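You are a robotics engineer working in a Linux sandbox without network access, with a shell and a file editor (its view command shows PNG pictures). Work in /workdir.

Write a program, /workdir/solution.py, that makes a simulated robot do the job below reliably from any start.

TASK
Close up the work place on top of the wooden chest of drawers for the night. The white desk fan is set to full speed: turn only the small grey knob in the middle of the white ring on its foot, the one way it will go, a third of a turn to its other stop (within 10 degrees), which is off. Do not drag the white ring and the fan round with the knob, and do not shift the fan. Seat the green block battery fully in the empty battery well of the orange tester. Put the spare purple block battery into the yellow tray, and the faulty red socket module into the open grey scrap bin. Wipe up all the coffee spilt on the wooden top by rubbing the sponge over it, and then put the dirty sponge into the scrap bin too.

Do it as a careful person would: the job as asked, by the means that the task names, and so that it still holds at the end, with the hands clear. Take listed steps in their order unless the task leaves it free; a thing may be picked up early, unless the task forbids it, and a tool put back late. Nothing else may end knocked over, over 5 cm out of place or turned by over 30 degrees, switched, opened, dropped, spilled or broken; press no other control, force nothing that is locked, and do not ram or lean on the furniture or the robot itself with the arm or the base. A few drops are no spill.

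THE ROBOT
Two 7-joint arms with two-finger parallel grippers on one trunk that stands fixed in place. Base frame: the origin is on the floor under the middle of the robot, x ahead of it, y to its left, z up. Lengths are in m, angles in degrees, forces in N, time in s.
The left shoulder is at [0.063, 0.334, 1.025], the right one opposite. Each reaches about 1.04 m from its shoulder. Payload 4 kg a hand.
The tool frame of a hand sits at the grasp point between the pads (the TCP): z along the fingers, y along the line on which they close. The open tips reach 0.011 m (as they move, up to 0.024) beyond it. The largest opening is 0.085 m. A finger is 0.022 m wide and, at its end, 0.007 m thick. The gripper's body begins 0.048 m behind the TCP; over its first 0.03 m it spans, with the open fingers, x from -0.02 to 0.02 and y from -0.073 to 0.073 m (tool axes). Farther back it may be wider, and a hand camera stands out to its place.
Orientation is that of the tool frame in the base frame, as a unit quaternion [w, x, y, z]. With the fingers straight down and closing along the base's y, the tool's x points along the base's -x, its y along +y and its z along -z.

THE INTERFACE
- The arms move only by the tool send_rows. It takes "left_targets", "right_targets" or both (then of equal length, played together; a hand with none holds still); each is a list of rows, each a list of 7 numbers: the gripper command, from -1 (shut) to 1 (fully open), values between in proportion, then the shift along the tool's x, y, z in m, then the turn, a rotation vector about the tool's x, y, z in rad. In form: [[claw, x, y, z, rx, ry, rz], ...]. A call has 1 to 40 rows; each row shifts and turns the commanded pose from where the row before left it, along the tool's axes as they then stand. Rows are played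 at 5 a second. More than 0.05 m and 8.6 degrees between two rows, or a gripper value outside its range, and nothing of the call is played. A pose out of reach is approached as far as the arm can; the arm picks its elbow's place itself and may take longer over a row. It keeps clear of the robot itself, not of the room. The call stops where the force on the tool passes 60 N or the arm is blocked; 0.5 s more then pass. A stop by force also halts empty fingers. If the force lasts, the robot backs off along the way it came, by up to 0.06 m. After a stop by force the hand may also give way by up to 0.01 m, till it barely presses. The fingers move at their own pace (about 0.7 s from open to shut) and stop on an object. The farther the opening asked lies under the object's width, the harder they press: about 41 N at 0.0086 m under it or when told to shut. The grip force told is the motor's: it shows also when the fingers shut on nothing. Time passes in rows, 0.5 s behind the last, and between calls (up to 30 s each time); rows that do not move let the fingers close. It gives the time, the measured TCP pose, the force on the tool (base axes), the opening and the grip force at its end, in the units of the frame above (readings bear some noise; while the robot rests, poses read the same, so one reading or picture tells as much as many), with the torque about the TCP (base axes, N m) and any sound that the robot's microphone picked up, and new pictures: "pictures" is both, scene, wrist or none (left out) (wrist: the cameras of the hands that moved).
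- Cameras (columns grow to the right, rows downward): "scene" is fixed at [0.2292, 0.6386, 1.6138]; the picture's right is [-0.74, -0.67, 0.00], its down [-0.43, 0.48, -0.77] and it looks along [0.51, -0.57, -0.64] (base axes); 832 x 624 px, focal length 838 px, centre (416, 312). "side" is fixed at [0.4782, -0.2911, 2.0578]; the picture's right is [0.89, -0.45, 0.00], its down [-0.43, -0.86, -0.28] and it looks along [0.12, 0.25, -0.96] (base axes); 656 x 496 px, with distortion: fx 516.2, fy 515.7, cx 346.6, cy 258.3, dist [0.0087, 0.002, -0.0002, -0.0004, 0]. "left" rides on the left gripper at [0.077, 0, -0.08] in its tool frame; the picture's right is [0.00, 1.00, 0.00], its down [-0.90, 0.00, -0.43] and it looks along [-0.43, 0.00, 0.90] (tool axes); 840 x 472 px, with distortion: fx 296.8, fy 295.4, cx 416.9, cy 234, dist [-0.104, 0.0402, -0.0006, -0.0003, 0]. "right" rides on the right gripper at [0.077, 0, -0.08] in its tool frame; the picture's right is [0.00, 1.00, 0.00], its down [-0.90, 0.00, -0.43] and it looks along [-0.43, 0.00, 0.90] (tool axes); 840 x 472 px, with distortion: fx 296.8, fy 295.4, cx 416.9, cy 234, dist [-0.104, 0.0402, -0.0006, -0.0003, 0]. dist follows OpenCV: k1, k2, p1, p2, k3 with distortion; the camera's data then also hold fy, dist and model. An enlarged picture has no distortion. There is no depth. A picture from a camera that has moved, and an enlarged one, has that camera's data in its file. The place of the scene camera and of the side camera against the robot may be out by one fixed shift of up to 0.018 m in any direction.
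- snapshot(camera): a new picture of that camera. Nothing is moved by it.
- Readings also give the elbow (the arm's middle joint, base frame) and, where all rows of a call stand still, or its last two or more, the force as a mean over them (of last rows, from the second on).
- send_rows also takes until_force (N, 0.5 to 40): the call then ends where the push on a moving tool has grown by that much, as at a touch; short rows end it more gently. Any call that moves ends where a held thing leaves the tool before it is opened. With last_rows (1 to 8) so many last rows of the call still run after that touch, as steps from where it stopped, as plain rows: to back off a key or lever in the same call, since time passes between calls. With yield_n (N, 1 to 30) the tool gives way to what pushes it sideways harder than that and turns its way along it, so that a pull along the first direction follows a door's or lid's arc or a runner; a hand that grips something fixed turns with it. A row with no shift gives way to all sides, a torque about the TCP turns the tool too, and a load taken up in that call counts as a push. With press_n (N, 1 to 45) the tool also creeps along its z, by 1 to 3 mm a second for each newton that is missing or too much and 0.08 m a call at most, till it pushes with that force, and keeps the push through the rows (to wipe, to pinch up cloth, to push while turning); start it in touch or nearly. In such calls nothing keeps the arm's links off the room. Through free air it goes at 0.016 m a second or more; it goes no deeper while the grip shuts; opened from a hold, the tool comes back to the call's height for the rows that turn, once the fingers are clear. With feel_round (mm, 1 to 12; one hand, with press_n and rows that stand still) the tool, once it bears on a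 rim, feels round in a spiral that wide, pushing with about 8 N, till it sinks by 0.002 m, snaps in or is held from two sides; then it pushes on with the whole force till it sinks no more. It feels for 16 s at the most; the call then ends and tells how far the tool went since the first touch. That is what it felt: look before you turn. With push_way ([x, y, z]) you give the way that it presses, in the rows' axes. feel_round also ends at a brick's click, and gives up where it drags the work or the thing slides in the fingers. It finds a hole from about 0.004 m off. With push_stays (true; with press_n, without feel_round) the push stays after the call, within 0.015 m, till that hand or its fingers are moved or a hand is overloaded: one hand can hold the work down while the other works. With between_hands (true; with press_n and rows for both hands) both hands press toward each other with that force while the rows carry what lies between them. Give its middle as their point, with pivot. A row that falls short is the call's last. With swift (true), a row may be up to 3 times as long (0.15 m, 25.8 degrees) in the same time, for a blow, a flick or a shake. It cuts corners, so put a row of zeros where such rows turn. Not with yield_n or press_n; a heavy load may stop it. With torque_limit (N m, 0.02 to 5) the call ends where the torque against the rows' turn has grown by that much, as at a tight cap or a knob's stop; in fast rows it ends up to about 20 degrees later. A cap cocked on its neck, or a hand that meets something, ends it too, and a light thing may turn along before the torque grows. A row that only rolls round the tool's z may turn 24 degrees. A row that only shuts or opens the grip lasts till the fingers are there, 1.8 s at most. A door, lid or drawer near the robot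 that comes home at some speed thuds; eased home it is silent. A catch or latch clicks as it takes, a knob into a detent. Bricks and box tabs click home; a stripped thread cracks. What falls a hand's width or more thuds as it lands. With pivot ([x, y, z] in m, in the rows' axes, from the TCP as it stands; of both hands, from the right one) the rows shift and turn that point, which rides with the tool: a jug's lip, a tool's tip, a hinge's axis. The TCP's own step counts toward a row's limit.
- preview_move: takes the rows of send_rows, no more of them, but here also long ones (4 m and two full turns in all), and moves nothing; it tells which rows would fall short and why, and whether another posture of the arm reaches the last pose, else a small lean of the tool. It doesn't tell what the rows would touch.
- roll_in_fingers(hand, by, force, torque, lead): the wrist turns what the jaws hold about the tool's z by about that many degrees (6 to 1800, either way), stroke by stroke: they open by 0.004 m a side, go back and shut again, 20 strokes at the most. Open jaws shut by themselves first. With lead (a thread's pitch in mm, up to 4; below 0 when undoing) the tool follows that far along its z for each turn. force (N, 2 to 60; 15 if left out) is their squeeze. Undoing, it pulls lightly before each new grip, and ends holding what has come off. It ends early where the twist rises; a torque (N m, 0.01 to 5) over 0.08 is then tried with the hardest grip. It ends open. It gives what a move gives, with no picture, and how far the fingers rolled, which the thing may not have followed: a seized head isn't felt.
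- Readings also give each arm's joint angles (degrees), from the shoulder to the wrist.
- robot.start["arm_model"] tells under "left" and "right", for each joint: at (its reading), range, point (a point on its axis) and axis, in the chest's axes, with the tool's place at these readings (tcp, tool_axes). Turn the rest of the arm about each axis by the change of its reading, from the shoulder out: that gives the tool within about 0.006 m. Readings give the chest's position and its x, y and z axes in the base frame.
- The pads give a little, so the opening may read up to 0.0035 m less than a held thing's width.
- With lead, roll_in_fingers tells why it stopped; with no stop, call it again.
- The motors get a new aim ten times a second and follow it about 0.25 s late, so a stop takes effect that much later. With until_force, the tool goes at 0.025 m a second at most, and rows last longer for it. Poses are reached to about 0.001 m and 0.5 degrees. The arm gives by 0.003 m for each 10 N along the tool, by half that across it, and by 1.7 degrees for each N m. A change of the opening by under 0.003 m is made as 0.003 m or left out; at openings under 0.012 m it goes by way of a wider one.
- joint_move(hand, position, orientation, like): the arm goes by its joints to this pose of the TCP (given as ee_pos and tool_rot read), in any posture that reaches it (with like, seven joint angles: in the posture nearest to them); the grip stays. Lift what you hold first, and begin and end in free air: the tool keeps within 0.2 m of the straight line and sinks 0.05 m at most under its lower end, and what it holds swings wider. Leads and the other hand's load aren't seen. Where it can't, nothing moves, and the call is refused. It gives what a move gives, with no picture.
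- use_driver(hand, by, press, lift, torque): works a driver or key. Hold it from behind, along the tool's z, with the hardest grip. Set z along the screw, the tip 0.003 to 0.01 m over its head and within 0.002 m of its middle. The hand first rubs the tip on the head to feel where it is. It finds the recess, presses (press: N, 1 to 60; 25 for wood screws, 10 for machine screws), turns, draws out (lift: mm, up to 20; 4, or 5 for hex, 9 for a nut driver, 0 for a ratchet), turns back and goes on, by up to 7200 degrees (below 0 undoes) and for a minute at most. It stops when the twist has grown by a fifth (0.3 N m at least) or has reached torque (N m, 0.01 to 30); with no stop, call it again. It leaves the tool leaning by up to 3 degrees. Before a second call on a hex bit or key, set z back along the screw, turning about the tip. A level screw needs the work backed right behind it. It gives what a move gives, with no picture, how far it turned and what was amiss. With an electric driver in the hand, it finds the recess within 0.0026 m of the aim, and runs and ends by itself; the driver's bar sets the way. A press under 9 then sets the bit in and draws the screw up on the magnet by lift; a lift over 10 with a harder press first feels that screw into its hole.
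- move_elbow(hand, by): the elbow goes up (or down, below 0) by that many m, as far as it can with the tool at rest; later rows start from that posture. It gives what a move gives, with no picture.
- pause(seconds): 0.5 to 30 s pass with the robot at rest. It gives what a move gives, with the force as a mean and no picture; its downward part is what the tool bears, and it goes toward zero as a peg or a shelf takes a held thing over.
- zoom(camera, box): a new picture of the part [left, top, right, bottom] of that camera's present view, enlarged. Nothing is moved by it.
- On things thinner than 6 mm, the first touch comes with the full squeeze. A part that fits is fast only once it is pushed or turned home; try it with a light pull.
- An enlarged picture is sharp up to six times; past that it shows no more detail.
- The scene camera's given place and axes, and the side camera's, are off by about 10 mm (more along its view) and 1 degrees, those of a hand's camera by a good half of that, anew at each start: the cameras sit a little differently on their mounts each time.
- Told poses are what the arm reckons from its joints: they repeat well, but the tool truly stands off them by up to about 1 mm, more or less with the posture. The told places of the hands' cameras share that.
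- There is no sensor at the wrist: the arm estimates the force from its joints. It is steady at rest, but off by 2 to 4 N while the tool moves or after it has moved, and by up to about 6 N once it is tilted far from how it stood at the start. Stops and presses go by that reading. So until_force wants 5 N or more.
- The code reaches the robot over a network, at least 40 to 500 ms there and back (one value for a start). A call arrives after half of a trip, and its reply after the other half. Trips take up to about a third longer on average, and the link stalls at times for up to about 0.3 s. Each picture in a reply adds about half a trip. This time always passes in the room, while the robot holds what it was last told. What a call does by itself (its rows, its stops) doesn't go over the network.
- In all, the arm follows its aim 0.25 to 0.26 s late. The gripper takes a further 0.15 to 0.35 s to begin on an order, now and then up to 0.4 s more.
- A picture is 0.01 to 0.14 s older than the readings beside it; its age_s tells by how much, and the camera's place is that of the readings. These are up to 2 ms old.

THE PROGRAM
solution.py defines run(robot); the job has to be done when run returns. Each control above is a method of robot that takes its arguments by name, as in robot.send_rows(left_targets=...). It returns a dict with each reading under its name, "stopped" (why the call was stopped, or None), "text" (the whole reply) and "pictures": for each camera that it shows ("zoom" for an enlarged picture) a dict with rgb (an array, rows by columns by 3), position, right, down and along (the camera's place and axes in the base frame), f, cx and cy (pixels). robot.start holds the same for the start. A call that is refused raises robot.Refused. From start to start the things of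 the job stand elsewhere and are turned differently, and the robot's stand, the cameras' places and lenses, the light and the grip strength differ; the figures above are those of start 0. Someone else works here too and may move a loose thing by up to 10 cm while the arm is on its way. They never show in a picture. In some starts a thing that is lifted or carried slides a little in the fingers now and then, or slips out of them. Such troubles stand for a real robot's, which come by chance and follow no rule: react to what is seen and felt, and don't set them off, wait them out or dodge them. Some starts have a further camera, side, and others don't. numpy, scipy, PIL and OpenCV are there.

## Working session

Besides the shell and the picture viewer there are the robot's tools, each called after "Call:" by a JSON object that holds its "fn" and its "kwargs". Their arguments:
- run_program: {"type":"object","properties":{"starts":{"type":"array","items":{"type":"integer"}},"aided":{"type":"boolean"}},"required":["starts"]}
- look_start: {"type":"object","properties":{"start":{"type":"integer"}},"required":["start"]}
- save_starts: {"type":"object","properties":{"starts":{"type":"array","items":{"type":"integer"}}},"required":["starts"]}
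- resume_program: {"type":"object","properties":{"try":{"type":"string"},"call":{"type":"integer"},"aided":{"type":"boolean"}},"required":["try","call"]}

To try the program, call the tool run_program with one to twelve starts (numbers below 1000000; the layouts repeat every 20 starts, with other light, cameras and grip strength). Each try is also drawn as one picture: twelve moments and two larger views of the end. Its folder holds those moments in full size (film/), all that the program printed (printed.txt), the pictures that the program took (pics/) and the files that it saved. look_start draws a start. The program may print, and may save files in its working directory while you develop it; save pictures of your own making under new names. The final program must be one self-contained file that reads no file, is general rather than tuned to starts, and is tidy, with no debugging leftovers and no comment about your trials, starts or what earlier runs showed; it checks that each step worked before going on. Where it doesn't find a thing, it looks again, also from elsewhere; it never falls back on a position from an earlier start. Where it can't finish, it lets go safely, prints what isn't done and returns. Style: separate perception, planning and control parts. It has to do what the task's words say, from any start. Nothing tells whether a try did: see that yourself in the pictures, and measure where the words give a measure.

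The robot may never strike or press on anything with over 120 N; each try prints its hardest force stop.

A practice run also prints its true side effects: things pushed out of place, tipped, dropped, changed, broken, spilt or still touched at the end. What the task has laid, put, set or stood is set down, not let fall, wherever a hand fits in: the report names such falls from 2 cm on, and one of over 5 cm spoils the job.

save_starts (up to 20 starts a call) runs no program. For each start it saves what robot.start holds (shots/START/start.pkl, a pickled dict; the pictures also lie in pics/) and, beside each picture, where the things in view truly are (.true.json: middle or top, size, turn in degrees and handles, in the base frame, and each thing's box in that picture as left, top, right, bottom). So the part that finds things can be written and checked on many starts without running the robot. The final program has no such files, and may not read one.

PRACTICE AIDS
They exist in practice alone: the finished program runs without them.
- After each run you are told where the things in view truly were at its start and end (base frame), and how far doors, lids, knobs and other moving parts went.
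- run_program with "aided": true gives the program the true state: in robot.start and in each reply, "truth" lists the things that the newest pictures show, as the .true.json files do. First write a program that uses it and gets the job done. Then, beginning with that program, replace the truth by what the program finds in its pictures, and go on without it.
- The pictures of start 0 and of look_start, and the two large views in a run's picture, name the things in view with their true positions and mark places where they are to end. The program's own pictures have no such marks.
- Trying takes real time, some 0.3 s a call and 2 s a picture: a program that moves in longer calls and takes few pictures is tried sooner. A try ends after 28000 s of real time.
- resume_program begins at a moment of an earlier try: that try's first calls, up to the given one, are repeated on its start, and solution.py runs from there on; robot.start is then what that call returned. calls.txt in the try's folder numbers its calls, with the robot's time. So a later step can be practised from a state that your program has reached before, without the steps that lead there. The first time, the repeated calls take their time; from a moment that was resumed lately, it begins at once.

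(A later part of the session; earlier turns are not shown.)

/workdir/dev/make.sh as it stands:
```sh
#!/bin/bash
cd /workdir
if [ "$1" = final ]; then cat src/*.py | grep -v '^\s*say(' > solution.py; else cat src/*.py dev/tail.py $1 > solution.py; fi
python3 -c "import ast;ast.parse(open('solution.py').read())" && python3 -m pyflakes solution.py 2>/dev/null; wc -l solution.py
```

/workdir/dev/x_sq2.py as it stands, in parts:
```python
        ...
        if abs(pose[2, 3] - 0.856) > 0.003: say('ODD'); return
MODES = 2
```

```bash
cd /workdir && sed -i 's/^MODES = 2/MODES = 15/' dev/x_sq2.py && dev/make.sh dev/x_sq2.py && cat src/d_control.py
```

```text
2591 solution.py


# ======================================================================================
# Control
# ======================================================================================

MOST_ROWS = 40
SQUEEZE = 0.008
GUARD = 10.0
PARK = {'left': tool_pose((0.49, 0.42, 1.11), 180), 'right': tool_pose((0.49, -0.40, 1.11), 180)}


class Arm:
    """One arm with its gripper and its camera."""

    def __init__(self, robot, side, readings):
        self.robot, self.side, self.readings = robot, side, readings
        self.mount = Mount(robot.start, side)
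        self.aim, self.asked = self.pose, FULL_OPENING
        self.load, self.grasp = None, None
        self.lens = self.view_of(robot.start['pictures'][side])

    @property
    def pose(self):
        return pose_of(self.readings, self.side)

    @property
    def opening(self):
        return self.readings[self.side + '_gripper_width']

    @property
    def gripping(self):
        return self.readings[self.side + '_grip_force'] > 0.7

    @property
    def tangled(self):
        """Whether the shoulder or the wrist has flipped over, which brings joints to their stops."""
        joints = self.readings[self.side + '_joint angles']
        return joints[1] < 0 or joints[5] < 0 and abs(joint_angles(self.side, self.pose)[4]) < 90

    def spheres(self):
        hand = np.vstack([hand_spheres(width) for width in (self.opening, max(self.asked, 0.0))])
        return np.vstack([hand, box_spheres(self.grasp.held, self.load.size)]) if self.load else hand

    # ---- Moving ----

    def rows(self, poses):
        """Tool poses as the rows of one call."""
        claw = np.clip(2 * self.asked / FULL_OPENING - 1, -1, 1)
        steps = inverse(np.array([self.aim, *poses[:-1]])) @ poses
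        turns = Rotation.from_matrix(steps[:, :3, :3]).as_rotvec()
        return {self.side + '_targets': np.column_stack([np.full(len(poses), claw), steps[:, :3, 3], turns]).tolist()}

    def followable(self, poses):
        """How many of some poses the arm can be trusted to follow."""
        text = self.robot.preview_move(**self.rows(poses))['text']
        row, short = re.search(r'row (\d+)', text), re.search(r'short by ([\d.]+) m and ([\d.]+) deg', text)
        if not row:
            return len(poses)
        say('PREVIEW', len(poses), text)
        slightly = short and float(short[1]) < 0.006 and float(short[2]) < 3.0
        return int(row[1]) - (not slightly)

    def send(self, poses, **options):
        """Moves through tool poses in one call; tells whether the arm was stopped."""
        reply = self.robot.send_rows(**self.rows(poses), **options)
        self.readings.update(reply)
        self.aim = self.pose if reply['stopped'] else poses[-1]
        return bool(reply['stopped'])

    def play(self, poses, **options):
        """Moves through tool poses, minding the load; tells whether the arm was stopped."""
        for first in range(0, len(poses), MOST_ROWS):
            stopped = self.send(poses[first:first + MOST_ROWS], **options)
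            if stopped and self.load:
                self.send([self.aim])
            if self.load and not self.gripping:
                kind, self.load = self.load, None
                raise Slipped(f'the {kind.name} slipped out of the fingers')
            if stopped:
                return True
        return False

    def move(self, end, step=0.02):
        """A straight move where nothing should be in the way."""
        if self.play(interpolate(self.side, self.aim, end, step)):
            raise Trouble('the hand was stopped on its way')

    def feel(self, end, force=GUARD):
        """A slow straight move that ends at a touch; tells whether there was one."""
        return self.play(interpolate(self.side, self.aim, end, 0.004, 2.0), until_force=force)

    def travel(self, end, scene):
        """A move through the air round whatever is in the way."""
        def go(goal):
            self.follow(route(self.side, self.aim, goal, self.spheres(), scene.solids([self.load]), beyond)[1:])

        beyond = scene.table.low[0] + 0.04 if self.load else -np.inf
        if self.tangled:
            say('TANGLED')
            refuge = shifted(PARK[self.side], (-0.06, 0.0, 0.02))
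            go(frame(refuge[:3, 3], self.aim[:3, :3]))
            self.unfold(refuge)
        go(end)

    def unfold(self, end):
        """A move by the joints, away from the top, that ends in the usual posture."""
        turn = np.roll(Rotation.from_matrix(end[:3, :3]).as_quat(), 1)
        self.readings.update(self.robot.joint_move(hand=self.side, position=end[:3, 3].tolist(),
                                                   orientation=turn.tolist(),
                                                   like=joint_angles(self.side, end).tolist()))
        self.aim = self.pose

    def follow(self, waypoints):
        """A move through the air in straight pieces."""
        poses = [self.aim]
        for waypoint in waypoints:
            if differ(poses[-1], waypoint, 0.0005, 0.3):
                poses += [*chain(self.side, [poses[-1], waypoint], 0.03 if self.load else 0.04, 7.0), waypoint]
        self.sweep(poses[1:] or poses)

    def sweep(self, poses):
        """Moves through poses in the air, but only as far at a time as the arm can follow."""
        end = poses[-1]
        while len(poses):
            count = self.followable(poses[:MOST_ROWS])
            if self.play(poses[:count]):
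                raise Trouble('the hand was stopped on its way')
            if not self.raise_elbow(0.08 if count else 0.02) and not count:
                raise Trouble('the arm cannot follow its way')
            poses = poses[count:]
        self.settle(end)

    def raise_elbow(self, slack):
        """Brings the elbow back up if it has drifted; tells whether it rose."""
        before = np.array(self.readings[self.side + '_elbow'])
        if length(SHOULDER[self.side] + elbow_offset(self.side, self.pose) - before) > slack:
            self.readings.update(self.robot.move_elbow(hand=self.side, by=0.4))
            self.aim = self.pose
        return length(self.readings[self.side + '_elbow'] - before) > 0.01

    def settle(self, target, tolerance=0.0012):
        """Corrects what the tool is off its target."""
        for _ in range(3):
            if not differ(self.pose, target, tolerance, 0.7):
                return
            self.aim = self.pose
            self.move(target)
        if differ(self.pose, target, 0.004, 2.0):
            raise Trouble('the hand does not reach its place')

    def withdraw(self, table):
        """Draws the hand back along its fingers till it is clear of the small things on the top."""
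        low = table.height + 0.085 - self.aim[2, 3]
        if low > 0:
            self.move(within_reach(self.side, backed(self.aim, min(low / max(-self.aim[2, 2], 0.1), 0.08))))

    # ---- Gripping ----

    def set_opening(self, width):
        self.asked = min(width, FULL_OPENING)
        self.play([self.aim])

    def close_on(self, kind, grasp):
        """Closes the fingers; tells whether they hold something as wide as the thing."""
        expected = grip_opening(kind, grasp.width)
        self.set_opening(expected if kind is SPONGE else expected - SQUEEZE)
        if self.gripping and -0.006 < self.opening - expected < 0.004:
            self.load, self.grasp = kind, grasp
        return self.load is not None

    def let_go(self, room):
        self.load = None
        self.set_opening(self.grasp.width + room)

    # ---- Looking ----

    def hidden(self):
        """What stands in the camera's way, in the tool frame."""
        load = [hull_of(self.grasp.held, np.add(self.load.size, 4 * self.load.tolerance))] if self.load else []
        return hand_outline(self.opening) + load

    def view_of(self, picture, gains=None):
        return View(picture, self.pose[:3, 3], self.mount, self.hidden(), gains)

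    def look(self, gains=None):
        return self.view_of(self.robot.snapshot(camera=self.side)['pictures'][self.side], gains)

    def zoom(self, view, points):
        """An enlarged picture of some points of the present view."""
        pixels, size = view.pixels(points), np.array(view.open.shape[::-1])
        half = np.minimum(np.maximum(np.ptp(pixels, axis=0) / 2 + 12, (70, 40)), size / 2)
        middle = np.clip((pixels.min(axis=0) + pixels.max(axis=0)) / 2, half, size - half)
        box = [int(value) for value in (*(middle - half), *(middle + half))]
        return self.view_of(self.robot.zoom(camera=self.side, box=box)['pictures']['zoom'], view.gains)
```

Call:
{"fn": "run_program", "kwargs": {"starts": [213,209,212,216,207,200], "aided": true}}

```text
start 213: the program ran to its end; ended at 375 s after 231 calls; force stops 0; side effects: none; picture: runs/031_start213/film.png
truly, at the start (base frame, m): desk fan speed dial middle [0.697, -0.363, 0.887], turned to 120.0 degrees (shut 0.0, open 120.0); block battery middle [0.668, -0.175, 0.848], turned -19.0 degrees; battery well top [0.681, -0.065, 0.86], turned 180.0 degrees; block battery middle [0.742, -0.187, 0.848], turned -18.0 degrees; parts tray middle [0.84, -0.02, 0.848], turned -90.0 degrees; socket module middle [0.655, 0.079, 0.849], turned 106.0 degrees; scrap bin middle [0.868, 0.231, 0.902], turned -6.0 degrees; sponge middle [0.687, 0.357, 0.856]; desk fan vanes middle [0.724, -0.371, 1.105], turned to 48397.1 degrees (shut 0.0, open 180.0); tester switch middle [0.624, -0.024, 0.881], slid to 0.0 (shut 0.0, open 0.016); continuity tester middle [0.65, -0.04, 0.861], turned 180.0 degrees; desk fan middle [0.765, -0.382, 1.039], turned -105.0 degrees
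truly, at the end (base frame, m): desk fan speed dial middle [0.697, -0.363, 0.887], turned to 120.0 degrees (shut 0.0, open 120.0); block battery middle [0.668, -0.175, 0.848], turned -19.0 degrees; battery well top [0.681, -0.065, 0.86], turned 180.0 degrees; block battery middle [0.742, -0.187, 0.848], turned -18.0 degrees; parts tray middle [0.84, -0.02, 0.848], turned -90.0 degrees; socket module middle [0.655, 0.079, 0.849], turned 106.0 degrees; scrap bin middle [0.868, 0.231, 0.902], turned -6.0 degrees; sponge middle [0.703, 0.351, 0.856]; kitchen scale tare button middle [0.584, 0.465, 0.859], slid to -0.0 (shut 0.0, open 0.002); kitchen scale middle [0.67, 0.52, 0.849], turned -90.0 degrees; desk fan vanes middle [0.724, -0.371, 1.105], turned to 1626031.3 degrees (shut 0.0, open 180.0); desk fan middle [0.765, -0.382, 1.039], turned -105.0 degrees; top left drawer unit drawer middle [0.698, 0.344, 0.675], slid to 0.0 (shut 0.0, open 0.353); tester switch middle [0.624, -0.024, 0.881], slid to 0.0 (shut 0.0, open 0.016); continuity tester middle [0.65, -0.04, 0.861], turned 180.0 degrees; box screw middle [0.834, -0.019, 0.844], turned -161.0 degrees
truly, parts that move: desk fan speed dial turns from 0 (shut) to 120 (open) degrees: 120 at the start, 120 to 120 on the way, 120 at the end; desk fan vanes turns from 0 (shut) to 180 (open) degrees: 48397.1 at the start, 48397.1 to 1.62603e+06 on the way, 1.62603e+06 at the end; tester switch slides from 0 (shut) to 16 (open) mm: 0 at the start, 0 to 0 on the way, 0 at the end; kitchen scale tare button slides from 0 (shut) to 2 (open) mm: -0 at the start, -0 to -0 on the way, -0 at the end; brass terminal screw turns from 0 (shut) to 720 (open) degrees: 0 at the start, 0 to 0 on the way, 0 at the end; silver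 terminal screw turns from 0 (shut) to 720 (open) degrees: 0 at the start, 0 to 0 on the way, 0 at the end; top left drawer unit drawer slides from 0 (shut) to 353 (open) mm: 0 at the start, 0 to 0 on the way, 0 at the end; top right drawer unit drawer slides from 0 (shut) to 353 (open) mm: 0 at the start, 0 to 0 on the way, 0 at the end

start 209: the program ran to its end; ended at 332 s after 228 calls; force stops 0; side effects: sponge was let fall 2 cm into its place; picture: runs/031_start209/film.png
truly, at the start (base frame, m): desk fan speed dial middle [0.697, -0.363, 0.887], turned to 120.0 degrees (shut 0.0, open 120.0); block battery middle [0.639, -0.133, 0.848], turned 117.0 degrees; battery well top [0.681, -0.065, 0.86], turned 180.0 degrees; block battery middle [0.762, -0.178, 0.848], turned 24.0 degrees; parts tray middle [0.84, -0.02, 0.848], turned -90.0 degrees; socket module middle [0.575, 0.092, 0.849], turned -80.0 degrees; scrap bin middle [0.828, 0.271, 0.902], turned -176.0 degrees; sponge middle [0.604, 0.285, 0.856]; tester switch middle [0.624, -0.024, 0.881], slid to 0.0 (shut 0.0, open 0.016)
truly, at the end (base frame, m): desk fan speed dial middle [0.697, -0.363, 0.887], turned to 120.0 degrees (shut 0.0, open 120.0); block battery middle [0.639, -0.133, 0.848], turned 117.0 degrees; battery well top [0.681, -0.065, 0.86], turned 180.0 degrees; block battery middle [0.762, -0.178, 0.848], turned 24.0 degrees; parts tray middle [0.84, -0.02, 0.848], turned -90.0 degrees; socket module middle [0.575, 0.092, 0.849], turned -80.0 degrees; scrap bin middle [0.828, 0.271, 0.902], turned -176.0 degrees; sponge middle [0.606, 0.275, 0.856]; silver terminal screw middle [0.567, 0.107, 0.858], turned to 0.0 degrees (shut 0.0, open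 720.0); kitchen scale tare button middle [0.584, 0.465, 0.859], slid to -0.0 (shut 0.0, open 0.002); desk fan vanes middle [0.724, -0.371, 1.105], turned to 1470126.2 degrees (shut 0.0, open 180.0); brass terminal screw middle [0.573, 0.075, 0.858], turned to 0.0 degrees (shut 0.0, open 720.0); desk fan middle [0.765, -0.382, 1.039], turned -105.0 degrees; kitchen scale middle [0.67, 0.52, 0.849], turned -90.0 degrees; top left drawer unit drawer middle [0.698, 0.344, 0.675], slid to 0.0 (shut 0.0, open 0.353); tester switch middle [0.624, -0.024, 0.881], slid to 0.0 (shut 0.0, open 0.016)
truly, parts that move: desk fan speed dial turns from 0 (shut) to 120 (open) degrees: 120 at the start, 120 to 120 on the way, 120 at the end; tester switch slides from 0 (shut) to 16 (open) mm: 0 at the start, 0 to 0 on the way, 0 at the end; desk fan vanes turns from 0 (shut) to 180 (open) degrees: 109619 at the start, 109619 to 1.47013e+06 on the way, 1.47013e+06 at the end; kitchen scale tare button slides from 0 (shut) to 2 (open) mm: -0 at the start, -0 to -0 on the way, -0 at the end; silver terminal screw turns from 0 (shut) to 720 (open) degrees: 0 at the start, 0 to 0 on the way, 0 at the end; brass terminal screw turns from 0 (shut) to 720 (open) degrees: 0 at the start, 0 to 0 on the way, 0 at the end; top left drawer unit drawer slides from 0 (shut) to 353 (open) mm: 0 at the start, 0 to 0 on the way, 0 at the end; top right drawer unit drawer slides from 0 (shut) to 353 (open) mm: 0 at the start, 0 to 0 on the way, 0 at the end

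start 212: the program ran to its end; ended at 397 s after 233 calls; force stops 0; side effects: sponge was let fall 3 cm into its place; picture: runs/031_start212/film.png
truly, at the start (base frame, m): desk fan speed dial middle [0.697, -0.463, 0.887], turned to 120.0 degrees (shut 0.0, open 120.0); block battery middle [0.562, -0.367, 0.848], turned -15.0 degrees; battery well top [0.681, -0.165, 0.86], turned 180.0 degrees; block battery middle [0.676, -0.258, 0.848], turned 154.0 degrees; parts tray middle [0.84, -0.12, 0.848], turned -90.0 degrees; socket module middle [0.76, -0.059, 0.849], turned 53.0 degrees; scrap bin middle [0.92, 0.144, 0.902], turned 0.0 degrees; sponge middle [0.669, 0.204, 0.856]; tester switch middle [0.624, -0.124, 0.881], slid to 0.0 (shut 0.0, open 0.016)
truly, at the end (base frame, m): desk fan speed dial middle [0.697, -0.463, 0.887], turned to 120.0 degrees (shut 0.0, open 120.0); block battery middle [0.562, -0.367, 0.848], turned -15.0 degrees; battery well top [0.681, -0.165, 0.86], turned 180.0 degrees; block battery middle [0.676, -0.258, 0.848], turned 154.0 degrees; parts tray middle [0.84, -0.12, 0.848], turned -90.0 degrees; socket module middle [0.76, -0.059, 0.849], turned 53.0 degrees; scrap bin middle [0.92, 0.144, 0.902], turned 0.0 degrees; sponge middle [0.678, 0.207, 0.856]; kitchen scale tare button middle [0.584, 0.365, 0.859], slid to -0.0 (shut 0.0, open 0.002); kitchen scale middle [0.67, 0.42, 0.849], turned -90.0 degrees; desk fan vanes middle [0.724, -0.471, 1.105], turned to 1745311.8 degrees (shut 0.0, open 180.0); tester switch middle [0.624, -0.124, 0.881], slid to 0.0 (shut 0.0, open 0.016); top left drawer unit drawer middle [0.698, 0.244, 0.675], slid to 0.0 (shut 0.0, open 0.353); continuity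 tester middle [0.65, -0.14, 0.861], turned 180.0 degrees; desk fan middle [0.764, -0.482, 1.039], turned -105.0 degrees; top right drawer unit drawer middle [0.697, -0.344, 0.675], slid to 0.0 (shut 0.0, open 0.353)
truly, parts that move: desk fan speed dial turns from 0 (shut) to 120 (open) degrees: 120 at the start, 120 to 120 on the way, 120 at the end; tester switch slides from 0 (shut) to 16 (open) mm: 0 at the start, 0 to 0 on the way, 0 at the end; desk fan vanes turns from 0 (shut) to 180 (open) degrees: 108861 at the start, 108861 to 1.74531e+06 on the way, 1.74531e+06 at the end; kitchen scale tare button slides from 0 (shut) to 2 (open) mm: -0 at the start, -0 to -0 on the way, -0 at the end; top left drawer unit drawer slides from 0 (shut) to 353 (open) mm: 0 at the start, 0 to 0 on the way, 0 at the end; brass terminal screw turns from 0 (shut) to 720 (open) degrees: 0 at the start, 0 to 0 on the way, 0 at the end; silver terminal screw turns from 0 (shut) to 720 (open) degrees: 0 at the start, 0 to 0 on the way, 0 at the end; top right drawer unit drawer slides from 0 (shut) to 353 (open) mm: 0 at the start, 0 to 0 on the way, 0 at the end

start 216: the program ran to its end; ended at 288 s after 224 calls; force stops 0; side effects: none; picture: runs/031_start216/film.png
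truly, at the start (base frame, m): desk fan speed dial middle [0.697, -0.413, 0.887], turned to 120.0 degrees (shut 0.0, open 120.0); block battery middle [0.579, -0.288, 0.848], turned -99.0 degrees; battery well top [0.681, -0.115, 0.86], turned 180.0 degrees; block battery middle [0.703, -0.209, 0.848], turned 9.0 degrees; parts tray middle [0.84, -0.07, 0.848], turned -90.0 degrees; socket module middle [0.839, 0.035, 0.849], turned 44.0 degrees; scrap bin middle [0.892, 0.216, 0.902], turned 3.0 degrees; sponge middle [0.668, 0.289, 0.856]; tester switch middle [0.624, -0.074, 0.881], slid to 0.0 (shut 0.0, open 0.016)
truly, at the end (base frame, m): desk fan speed dial middle [0.697, -0.413, 0.887], turned to 120.0 degrees (shut 0.0, open 120.0); block battery middle [0.579, -0.288, 0.848], turned -99.0 degrees; battery well top [0.681, -0.115, 0.86], turned 180.0 degrees; block battery middle [0.703, -0.209, 0.848], turned 9.0 degrees; parts tray middle [0.84, -0.07, 0.848], turned -90.0 degrees; socket module middle [0.839, 0.035, 0.849], turned 44.0 degrees; scrap bin middle [0.892, 0.216, 0.902], turned 3.0 degrees; sponge middle [0.665, 0.301, 0.856]; kitchen scale tare button middle [0.584, 0.415, 0.859], slid to -0.0 (shut 0.0, open 0.002); kitchen scale middle [0.67, 0.47, 0.849], turned -90.0 degrees; desk fan vanes middle [0.724, -0.421, 1.105], turned to 1284735.5 degrees (shut 0.0, open 180.0); top left drawer unit drawer middle [0.698, 0.294, 0.675], slid to 0.0 (shut 0.0, open 0.353); desk fan middle [0.765, -0.432, 1.039], turned -105.0 degrees; tester switch middle [0.624, -0.074, 0.881], slid to 0.0 (shut 0.0, open 0.016); continuity tester middle [0.65, -0.09, 0.861], turned 180.0 degrees; top right drawer unit drawer middle [0.697, -0.294, 0.675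], slid to 0.0 (shut 0.0, open 0.353)
truly, parts that move: desk fan speed dial turns from 0 (shut) to 120 (open) degrees: 120 at the start, 120 to 120 on the way, 120 at the end; tester switch slides from 0 (shut) to 16 (open) mm: 0 at the start, 0 to 0 on the way, 0 at the end; desk fan vanes turns from 0 (shut) to 180 (open) degrees: 109282 at the start, 109282 to 1.28474e+06 on the way, 1.28474e+06 at the end; kitchen scale tare button slides from 0 (shut) to 2 (open) mm: -0 at the start, -0 to -0 on the way, -0 at the end; top left drawer unit drawer slides from 0 (shut) to 353 (open) mm: 0 at the start, 0 to 0 on the way, 0 at the end; silver terminal screw turns from 0 (shut) to 720 (open) degrees: 0 at the start, 0 to 0 on the way, 0 at the end; brass terminal screw turns from 0 (shut) to 720 (open) degrees: 0 at the start, 0 to 0 on the way, 0 at the end; top right drawer unit drawer slides from 0 (shut) to 353 (open) mm: 0 at the start, 0 to 0 on the way, 0 at the end

start 207: the program ran to its end; ended at 308 s after 232 calls; force stops 0; side effects: none; picture: runs/031_start207/film.png
truly, at the start (base frame, m): desk fan speed dial middle [0.697, -0.413, 0.887], turned to 120.0 degrees (shut 0.0, open 120.0); block battery middle [0.727, -0.006, 0.848], turned 6.0 degrees; battery well top [0.681, -0.115, 0.86], turned 180.0 degrees; block battery middle [0.799, -0.232, 0.848], turned -121.0 degrees; parts tray middle [0.84, -0.07, 0.848], turned -90.0 degrees; socket module middle [0.658, -0.004, 0.849], turned 32.0 degrees; scrap bin middle [0.903, 0.165, 0.902], turned -170.0 degrees; sponge middle [0.629, 0.306, 0.856]; tester switch middle [0.624, -0.074, 0.881], slid to 0.0 (shut 0.0, open 0.016)
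truly, at the end (base frame, m): desk fan speed dial middle [0.697, -0.413, 0.887], turned to 120.0 degrees (shut 0.0, open 120.0); block battery middle [0.727, -0.006, 0.848], turned 6.0 degrees; battery well top [0.681, -0.115, 0.86], turned 180.0 degrees; block battery middle [0.799, -0.232, 0.848], turned -121.0 degrees; parts tray middle [0.84, -0.07, 0.848], turned -90.0 degrees; socket module middle [0.658, -0.004, 0.849], turned 32.0 degrees; scrap bin middle [0.903, 0.165, 0.902], turned -170.0 degrees; sponge middle [0.623, 0.309, 0.856]; kitchen scale tare button middle [0.584, 0.415, 0.859], slid to -0.0 (shut 0.0, open 0.002); kitchen scale middle [0.67, 0.47, 0.849], turned -90.0 degrees; desk fan vanes middle [0.724, -0.421, 1.105], turned to 1371929.1 degrees (shut 0.0, open 180.0); top left drawer unit drawer middle [0.698, 0.294, 0.675], slid to 0.0 (shut 0.0, open 0.353); desk fan middle [0.765, -0.432, 1.039], turned -105.0 degrees; tester switch middle [0.624, -0.074, 0.881], slid to 0.0 (shut 0.0, open 0.016); continuity tester middle [0.65, -0.09, 0.861], turned 180.0 degrees; top right drawer unit drawer middle [0.697, -0.294, 0.675], slid to 0.0 (shut 0.0, open 0.353)
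truly, parts that move: desk fan speed dial turns from 0 (shut) to 120 (open) degrees: 120 at the start, 120 to 120 on the way, 120 at the end; tester switch slides from 0 (shut) to 16 (open) mm: 0 at the start, 0 to 0 on the way, 0 at the end; desk fan vanes turns from 0 (shut) to 180 (open) degrees: 109746 at the start, 109746 to 1.37193e+06 on the way, 1.37193e+06 at the end; kitchen scale tare button slides from 0 (shut) to 2 (open) mm: -0 at the start, -0 to -0 on the way, -0 at the end; top left drawer unit drawer slides from 0 (shut) to 353 (open) mm: 0 at the start, 0 to 0 on the way, 0 at the end; brass terminal screw turns from 0 (shut) to 720 (open) degrees: 0 at the start, 0 to 0 on the way, 0 at the end; silver terminal screw turns from 0 (shut) to 720 (open) degrees: 0 at the start, 0 to 0 on the way, 0 at the end; top right drawer unit drawer slides from 0 (shut) to 353 (open) mm: 0 at the start, 0 to 0 on the way, 0 at the end

start 200: the program ran to its end; ended at 358 s after 229 calls; force stops 0; side effects: sponge was let fall 3 cm into its place; picture: runs/031_start200/film.png
truly, at the start (base frame, m): desk fan speed dial middle [0.697, -0.413, 0.887], turned to 120.0 degrees (shut 0.0, open 120.0); block battery middle [0.578, -0.325, 0.848], turned 152.0 degrees; battery well top [0.681, -0.115, 0.86], turned 180.0 degrees; block battery middle [0.761, -0.236, 0.848], turned 14.0 degrees; parts tray middle [0.84, -0.07, 0.848], turned -90.0 degrees; socket module middle [0.596, 0.055, 0.849], turned -31.0 degrees; scrap bin middle [0.868, 0.187, 0.902], turned -162.0 degrees; sponge middle [0.671, 0.314, 0.856]; tester switch middle [0.624, -0.074, 0.881], slid to 0.0 (shut 0.0, open 0.016); desk fan vanes middle [0.725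, -0.421, 1.105], turned to 47511.9 degrees (shut 0.0, open 180.0); continuity tester middle [0.65, -0.09, 0.861], turned 180.0 degrees
truly, at the end (base frame, m): desk fan speed dial middle [0.697, -0.413, 0.887], turned to 120.0 degrees (shut 0.0, open 120.0); block battery middle [0.578, -0.325, 0.848], turned 152.0 degrees; battery well top [0.681, -0.115, 0.86], turned 180.0 degrees; block battery middle [0.761, -0.236, 0.848], turned 14.0 degrees; parts tray middle [0.84, -0.07, 0.848], turned -90.0 degrees; socket module middle [0.596, 0.055, 0.849], turned -31.0 degrees; scrap bin middle [0.868, 0.187, 0.902], turned -162.0 degrees; sponge middle [0.646, 0.306, 0.856]; kitchen scale tare button middle [0.584, 0.415, 0.859], slid to -0.0 (shut 0.0, open 0.002); kitchen scale middle [0.67, 0.47, 0.849], turned -90.0 degrees; desk fan vanes middle [0.725, -0.42, 1.105], turned to 1553496.9 degrees (shut 0.0, open 180.0); top left drawer unit drawer middle [0.697, 0.294, 0.675], slid to 0.0 (shut 0.0, open 0.353); desk fan middle [0.765, -0.431, 1.039], turned -105.0 degrees; tester switch middle [0.624, -0.074, 0.881], slid to 0.0 (shut 0.0, open 0.016); continuity tester middle [0.65, -0.09, 0.861], turned 180.0 degrees; top right drawer unit drawer middle [0.697, -0.294, 0.675], slid to 0.0 (shut 0.0, open 0.353)
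truly, parts that move: desk fan speed dial turns from 0 (shut) to 120 (open) degrees: 120 at the start, 120 to 120 on the way, 120 at the end; tester switch slides from 0 (shut) to 16 (open) mm: 0 at the start, 0 to 0 on the way, 0 at the end; desk fan vanes turns from 0 (shut) to 180 (open) degrees: 47511.9 at the start, 47511.9 to 1.5535e+06 on the way, 1.5535e+06 at the end; kitchen scale tare button slides from 0 (shut) to 2 (open) mm: -0 at the start, -0 to -0 on the way, -0 at the end; top left drawer unit drawer slides from 0 (shut) to 353 (open) mm: 0 at the start, 0 to 0 on the way, 0 at the end; silver terminal screw turns from 0 (shut) to 720 (open) degrees: 0 at the start, 0 to 0 on the way, 0 at the end; brass terminal screw turns from 0 (shut) to 720 (open) degrees: 0 at the start, 0 to 0 on the way, 0 at the end; top right drawer unit drawer slides from 0 (shut) to 353 (open) mm: 0 at the start, 0 to 0 on the way, 0 at the end
```

```bash
cd /workdir && for d in runs/031_*; do echo $d; grep -hE 'RESULT|TRY|ODD|MISS|NO WAY' $d/log.txt | awk '{print}' | grep -vE 'RESULT . free' ; done; grep -hE 'RESULT' runs/031_*/log.txt | sed 's/.*RESULT//' | awk '{print $1,$2}' | sort | uniq -c
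```

```text
runs/031_start200
[358|229] ODD
runs/031_start207
runs/031_start209
runs/031_start212
runs/031_start213
runs/031_start216
     60 A free
     30 B free
```

```bash
cd /workdir && for d in runs/028_* runs/029_*; do echo "== $d"; awk '/===== wipe up/{f=1} f' $d/log.txt | grep -E '\] (plan|release|after|SLIP|strokes)' | cut -c1-210; done 2>&1 | head -150
```

```text
== runs/028_start201
== runs/028_start204
== runs/028_start207
== runs/028_start209
== runs/028_start212
== runs/028_start213
== runs/028_start216
== runs/028_start218
== runs/029_start220
[251|190] plan sponge ForWiping left w60 p0 sk0 L0 c6 f0 at [0.714 0.142 0.87 ]
[266|201] strokes 4 0
[314|231] plan on IntoBin left w60 p0 sk0 L22 c22 f20 at [0.866 0.195 0.891]
[334|238] release True (array([ 2.4,  0. , -0.2]), array([ 0. , -0.4,  0.1])) fall 20 {'centre': [0.877, 0.196, 0.877], 'top_z': 0.91}
[344|249] after {'centre': [0.845, 0.204, 1.002], 'top_z': 1.029}
== runs/029_start221
[332|215] plan sponge ForWiping right w60 p24 sk0 L24 c12 f0 at [0.697 0.016 0.872]
[355|229] strokes 6 13
[423|273] plan on OntoTable right w60 p24 sk0 L24 c28 f0 at [0.593 0.181 0.872]
[436|282] release True (array([-0.2,  0.1,  2. ]), array([ 0.3, -0.1, -0.2])) fall 0 {'centre': [0.599, 0.184, 0.856], 'top_z': 0.872}
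[441|288] after {'centre': [0.598, 0.183, 0.856], 'top_z': 0.872}
[441|288] plan sponge IntoBin left w60 p30 sk0 L36 c11 f15 at [0.888 0.099 0.884]
[488|317] release True (array([ 0.1, -1. ,  4.1]), array([-0.3,  0.2,  0.1])) fall 15 {'centre': [0.897, 0.1, 0.876], 'top_z': 0.905}
[499|328] after {'centre': [0.904, 0.099, 0.875], 'top_z': 0.906}
== runs/029_start225
[265|172] plan sponge ForWiping left w60 p24 sk0 L24 c9 f0 at [0.668 0.11  0.872]
[283|183] strokes 6 17
[356|225] plan on IntoBin left w60 p24 sk0 L19 c24 f23 at [0.834 0.244 0.9  ]
[396|249] release True (array([0.3, 1.2, 1.1]), array([-0.3,  0.1,  0.4])) fall 23 {'centre': [0.841, 0.242, 0.88], 'top_z': 0.899}
[407|260] after {'centre': [0.838, 0.218, 0.868], 'top_z': 0.892}
== runs/029_start228
[229|165] plan sponge ForWiping left w60 p0 sk0 L0 c6 f0 at [0.687 0.092 0.87 ]
[245|176] strokes 4 0
[293|207] plan on IntoBin left w60 p0 sk0 L31 c8 f15 at [0.882 0.165 0.886]
[319|221] release True (array([-1.1, -0.5,  1.1]), array([-0.2, -0.3, -0.2])) fall 15 {'centre': [0.889, 0.161, 0.875], 'top_z': 0.907}
[325|227] after {'centre': [0.888, 0.162, 0.875], 'top_z': 0.906}
== runs/029_start229
[254|176] plan sponge ForWiping left w60 p0 sk0 L0 c8 f0 at [0.618 0.2   0.87 ]
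[270|186] strokes 4 0
[317|214] plan on IntoBin left w60 p0 sk0 L16 c14 f16 at [0.838 0.278 0.888]
[331|221] release True (array([ 1.8, -1. ,  0.6]), array([-0.1, -0.3, -0. ])) fall 16 {'centre': [0.841, 0.275, 0.872], 'top_z': 0.9}
[385|284] after {'centre': [0.829, 0.289, 0.86], 'top_z': 0.876}
== runs/029_start230
[222|159] plan sponge ForWiping left w60 p12 sk0 L12 c6 f0 at [0.776 0.15  0.871]
[238|170] strokes 4 0
[280|200] plan on OntoTable left w60 p12 sk0 L12 c66 f0 at [0.651 0.269 0.87 ]
[290|207] release True (array([-0.1, -0.2,  1.1]), array([-0.1, -0.1,  0.1])) fall 0 {'centre': [0.65, 0.266, 0.856], 'top_z': 0.872}
[294|213] after {'centre': [0.65, 0.266, 0.856], 'top_z': 0.872}
[294|213] plan sponge IntoBin left w60 p15 sk0 L39 c48 f30 at [0.931 0.234 0.927]
[322|233] release True (array([1.5, 1.1, 0.8]), array([-0.1, -0.1,  0. ])) fall 30 {'centre': [0.92, 0.235, 0.887], 'top_z': 0.933}
[331|244] after {'centre': [0.95, 0.237, 0.86], 'top_z': 0.876}
== runs/029_start231
[259|182] plan sponge ForWiping left w60 p12 sk0 L12 c5 f0 at [0.608 0.09  0.872]
[276|193] strokes 3 0
[322|221] plan on IntoBin left w60 p12 sk0 L27 c51 f32 at [0.876 0.136 0.904]
[338|228] release True (array([ 1.3, -0.5,  3.5]), array([-0.1,  0.2, -0.2])) fall 32 {'centre': [0.886, 0.133, 0.889], 'top_z': 0.931}
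[347|239] after {'centre': [0.899, 0.132, 0.86], 'top_z': 0.876}
== runs/029_start232
[262|206] plan sponge ForWiping left w60 p0 sk0 L0 c4 f0 at [0.611 0.037 0.869]
[282|219] strokes 3 0
[321|243] plan on OntoTable left w60 p0 sk0 L0 c66 f0 at [0.668 0.218 0.869]
[330|250] release True (array([0.7, 0.1, 2.3]), array([ 0.1, -0.1, -0.2])) fall 0 {'centre': [0.669, 0.218, 0.856], 'top_z': 0.872}
[334|256] after {'centre': [0.668, 0.218, 0.856], 'top_z': 0.872}
[334|256] plan sponge IntoBin left w60 p45 sk0 L45 c48 f30 at [0.921 0.167 0.935]
[370|278] release True (array([ 0.6, -0.5, -0. ]), array([ 0.3, -0.1, -0.3])) fall 30 {'centre': [0.935, 0.172, 0.889], 'top_z': 0.935}
[376|284] after {'centre': [0.933, 0.173, 0.891], 'top_z': 0.939}
== runs/029_start233
[242|163] plan sponge ForWiping left w60 p12 sk0 L12 c6 f0 at [0.609 0.14  0.872]
[258|174] strokes 3 0
[295|197] plan on OntoTable left w60 p12 sk0 L12 c32 f0 at [0.7   0.354 0.872]
[305|205] release True (array([0.1, 0.1, 1.3]), array([0.3, 0. , 0.2])) fall 0 {'centre': [0.702, 0.355, 0.856], 'top_z': 0.872}
[310|211] after {'centre': [0.702, 0.355, 0.856], 'top_z': 0.872}
[310|211] plan sponge IntoBin left w60 p15 sk0 L28 c14 f12 at [0.907 0.221 0.889]
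[320|221] plan sponge IntoBin left w60 p15 sk0 L28 c14 f12 at [0.907 0.221 0.889]
[344|238] release True (array([ 1.2, -2.1,  0.7]), array([ 0.1,  0.1, -0.1])) fall 12 {'centre': [0.878, 0.223, 0.873], 'top_z': 0.896}
[360|254] after {'centre': [0.852, 0.215, 0.974], 'top_z': 1.015}
== runs/029_start235
[291|171] plan sponge ForWiping left w60 p24 sk0 L24 c7 f0 at [0.697 0.14  0.872]
[311|182] strokes 3 0
[352|203] plan on OntoTable left w60 p24 sk0 L24 c30 f0 at [0.663 0.308 0.871]
[365|210] release True (array([0.1, 0.4, 1.3]), array([-0. , -0.1,  0.1])) fall 0 {'centre': [0.669, 0.304, 0.856], 'top_z': 0.872}
[372|216] after {'centre': [0.668, 0.304, 0.856], 'top_z': 0.872}
[372|216] plan sponge IntoBin left w60 p15 sk0 L27 c12 f11 at [0.887 0.173 0.887]
[384|226] plan sponge IntoBin left w60 p15 sk0 L27 c12 f11 at [0.886 0.172 0.887]
[416|245] release True (array([-0.1, -1.4,  1.6]), array([-0.4, -0.1, -0. ])) fall 11 {'centre': [0.857, 0.177, 0.875], 'top_z': 0.896}
[433|256] after {'centre': [0.838, 0.191, 0.973], 'top_z': 1.015}
== runs/029_start238
[245|163] plan sponge ForWiping left w60 p12 sk0 L12 c10 f0 at [0.678 0.053 0.872]
[263|175] strokes 4 0
[311|205] plan on IntoBin left w60 p12 sk0 L22 c7 f11 at [0.812 0.118 0.885]
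[326|212] release True (array([ 0.8, -3. ,  5.2]), array([-0. , -0.2,  0.2])) fall 11 {'centre': [0.818, 0.11, 0.876], 'top_z': 0.902}
[333|218] after {'centre': [0.823, 0.105, 0.87], 'top_z': 0.897}
== runs/029_start239
[218|159] plan sponge ForWiping left w60 p0 sk0 L0 c6 f0 at [0.604 0.076 0.87 ]
[232|169] strokes 4 0
[279|197] plan on OntoTable left w60 p0 sk0 L0 c59 f0 at [0.633 0.256 0.87 ]
[290|204] release True (array([ 0.7, -0.9,  2.1]), array([-0.3,  0.2, -0.2])) fall 0 {'centre': [0.633, 0.255, 0.856], 'top_z': 0.872}
[294|210] after {'centre': [0.633, 0.255, 0.856], 'top_z': 0.872}
[294|210] plan sponge IntoBin left w60 p60 sk0 L25 c42 f27 at [0.898 0.23  0.91 ]
[326|230] release True (array([0.4, 0.2, 0.4]), array([-0.3,  0.3,  0.2])) fall 27 {'centre': [0.92, 0.228, 0.882], 'top_z': 0.922}
[335|241] after {'centre': [0.909, 0.229, 0.879], 'top_z': 0.895}
```

```bash
cd /workdir && cat dev/tail.py && cat dev/x_res.py
```

```text
# ---------------- DEV TAIL ----------------
import pickle, time, traceback
np.set_printoptions(suppress=True, linewidth=200, precision=4)
LOG = open('log.txt', 'w'); TRUTH = {}; PICS = []; NOW = {}
def say(*a): print(f"[{NOW.get('clock',0):.0f}|{NOW.get('n',0)}]", *a, file=LOG, flush=True)
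def note_truth(rep):
    for t in rep.get('truth') or []:
        if 'centre' in t: TRUTH.setdefault(t['name'], {})
    for n in {t['name'] for t in rep.get('truth') or [] if 'centre' in t}:
        TRUTH[n] = [t for t in rep['truth'] if t['name'] == n and 'centre' in t]
TN = {'green battery':'block battery','purple battery':'block battery','red module':'socket module','sponge':'sponge','tray':'parts tray','scrap bin':'scrap bin'}
def truth_of(kind, p):
    ts = [t for n, l in TRUTH.items() for t in l if n == TN.get(kind.name) or (kind is TESTER and n.endswith('tester'))]
    return min(ts, key=lambda t: length(np.array(t['centre']) - p), default=None)
def tyaw(t):
    if 'yaw' in t: return t['yaw']
    c = np.array(t['corners']); return heading(max(c[1]-c[0], c[2]-c[1], key=length))
def versus(kind, pose):
    t = truth_of(kind, pose[:3, 3])
    if t is None: return pose[:3, 3].round(3), round(float(heading(pose[:, 0])))
    return 'err', ((pose[:3, 3] - t['centre']) * 1000).round(1), round(float(wrap(heading(pose[:, 0]) - tyaw(t), 180)), 1), 'tilt', t.get('tilt')
def delta(a, b):
    return ((a[:3, 3] - b[:3, 3]) * 1000).round(1), np.degrees(Rotation.from_matrix(a[:3, :3] @ b[:3, :3].T).as_rotvec()).round(1)
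def true_held(arm):
    p = arm.pose @ arm.grasp.held; t = truth_of(arm.load, p[:3, 3])
    if t is None: return None
    return ((np.array(t['centre']) - p[:3, 3]) @ arm.pose[:3, :3] * 1000).round(1), 'tilt', t.get('tilt'), round(float(np.degrees(np.arccos(min(1, abs(p[2, 2]))))))
def true_low(kind):
    if not NOW.get('aided'): return ''
    a = NOW['job'].arms[NOW['side']]; note_truth(NOW['robot'].r.snapshot(camera=a.side)); NOW['n'] += 1
    t = truth_of(kind, a.pose[:3, 3])
    return t and {k: t[k] for k in t if k in ('centre', 'tilt', 'yaw', 'foot_top_z', 'top_z')}
def describe(t):
    if t is None: return 'NONE'
    h = t.grasp.held
    return f"{type(t.goal).__name__} {t.grasp.side} w{t.grasp.width*1000:.0f} p{np.degrees(np.arccos(min(1,abs(h[2,2])))):.0f} sk{t.grasp.skew} L{np.degrees(np.arccos(min(1,-t.release.pose[2,2]))):.0f} c{t.cost*1000:.0f} f{t.release.fall*1000:.0f} at {t.release.pose[:3,3].round(3)}"
class Spy:
    def __init__(s, r): s.r = r; s.start = r.start; s.Refused = r.Refused
    def __getattr__(s, name):
        def call(**k):
            NOW['n'] = NOW.get('n', 0) + 1
            rep = getattr(s.r, name)(**k); NOW['clock'] = rep.get('clock', NOW.get('clock', 0)); note_truth(rep)
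            h = k.get('hand') or k.get('camera') or ('left' if 'left_targets' in k else 'right'); NOW['side'] = h
            if name not in ('snapshot', 'zoom', 'preview_move'):
                snd = [w for w in ('click', 'thud', 'crack') if w in rep['text']]
                say('   .', name[:4], h[0], len(k.get(h + '_targets', [])), np.round(rep[h + '_ee_pos'], 4), np.round(rep[h + '_joint angles']).astype(int), rep[h + '_wrist_force'], rep[h + '_gripper_width'], rep[h + '_grip_force'], 'STOP ' + rep['stopped'] if rep['stopped'] else '', *snd)
            return rep
        return call
_View = View.__init__
def _vinit(s, picture, position, mount, hidden, gains=None):
    _View(s, picture, position, mount, hidden, gains); s.n = NOW.get('n')
    j = NOW['job']
    if not hasattr(j, 'scene'): return
    a = [a for a in j.arms.values() if a.mount is mount][0]
    PICS.append(dict(n=s.n, side=a.side, hidden=hidden, pic={**picture, 'rgb': cv2.imencode('.png', picture['rgb'])[1]}, pos=position, w=a.opening, gains=gains, load=a.load and a.load.name, held=a.load and a.grasp.held,
                     poses={k.name: p for k, p in j.scene.poses.items()} if j.scene else None, truth={k: list(v) for k, v in TRUTH.items()}))
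View.__init__ = _vinit
_Job = Job.__init__
def _jinit(s, robot): NOW['job'] = s; _Job(s, robot)
Job.__init__ = _jinit
_run = run
def run(robot):
    NOW['robot'] = Spy(robot); NOW['aided'] = 'truth' in robot.start; note_truth(robot.start); t0 = time.time(); c0 = time.process_time()
    try: _run(NOW['robot'])
    except Exception: say(traceback.format_exc()); print(traceback.format_exc()[-600:])
    j = NOW['job']; sc = j.scene; say('real', round(time.time() - t0), 'cpu', round(time.process_time() - c0))
    pickle.dump(dict(pics=PICS, start={**robot.start, 'pictures': {h: {**robot.start['pictures'][h], 'rgb': None} for h in SIDES}}, mounts={h: a.mount.pose for h, a in j.arms.items()},
                     scene=sc and dict(table=vars(sc.table), fan=sc.fan, clutter=sc.clutter, tray_contents=sc.tray_contents)), open('log.pkl', 'wb'))

_run0 = run
def run(robot):
    robot.start['pictures'] = {h: robot.snapshot(camera=h)['pictures'][h] for h in SIDES}
    _run0(robot)
```

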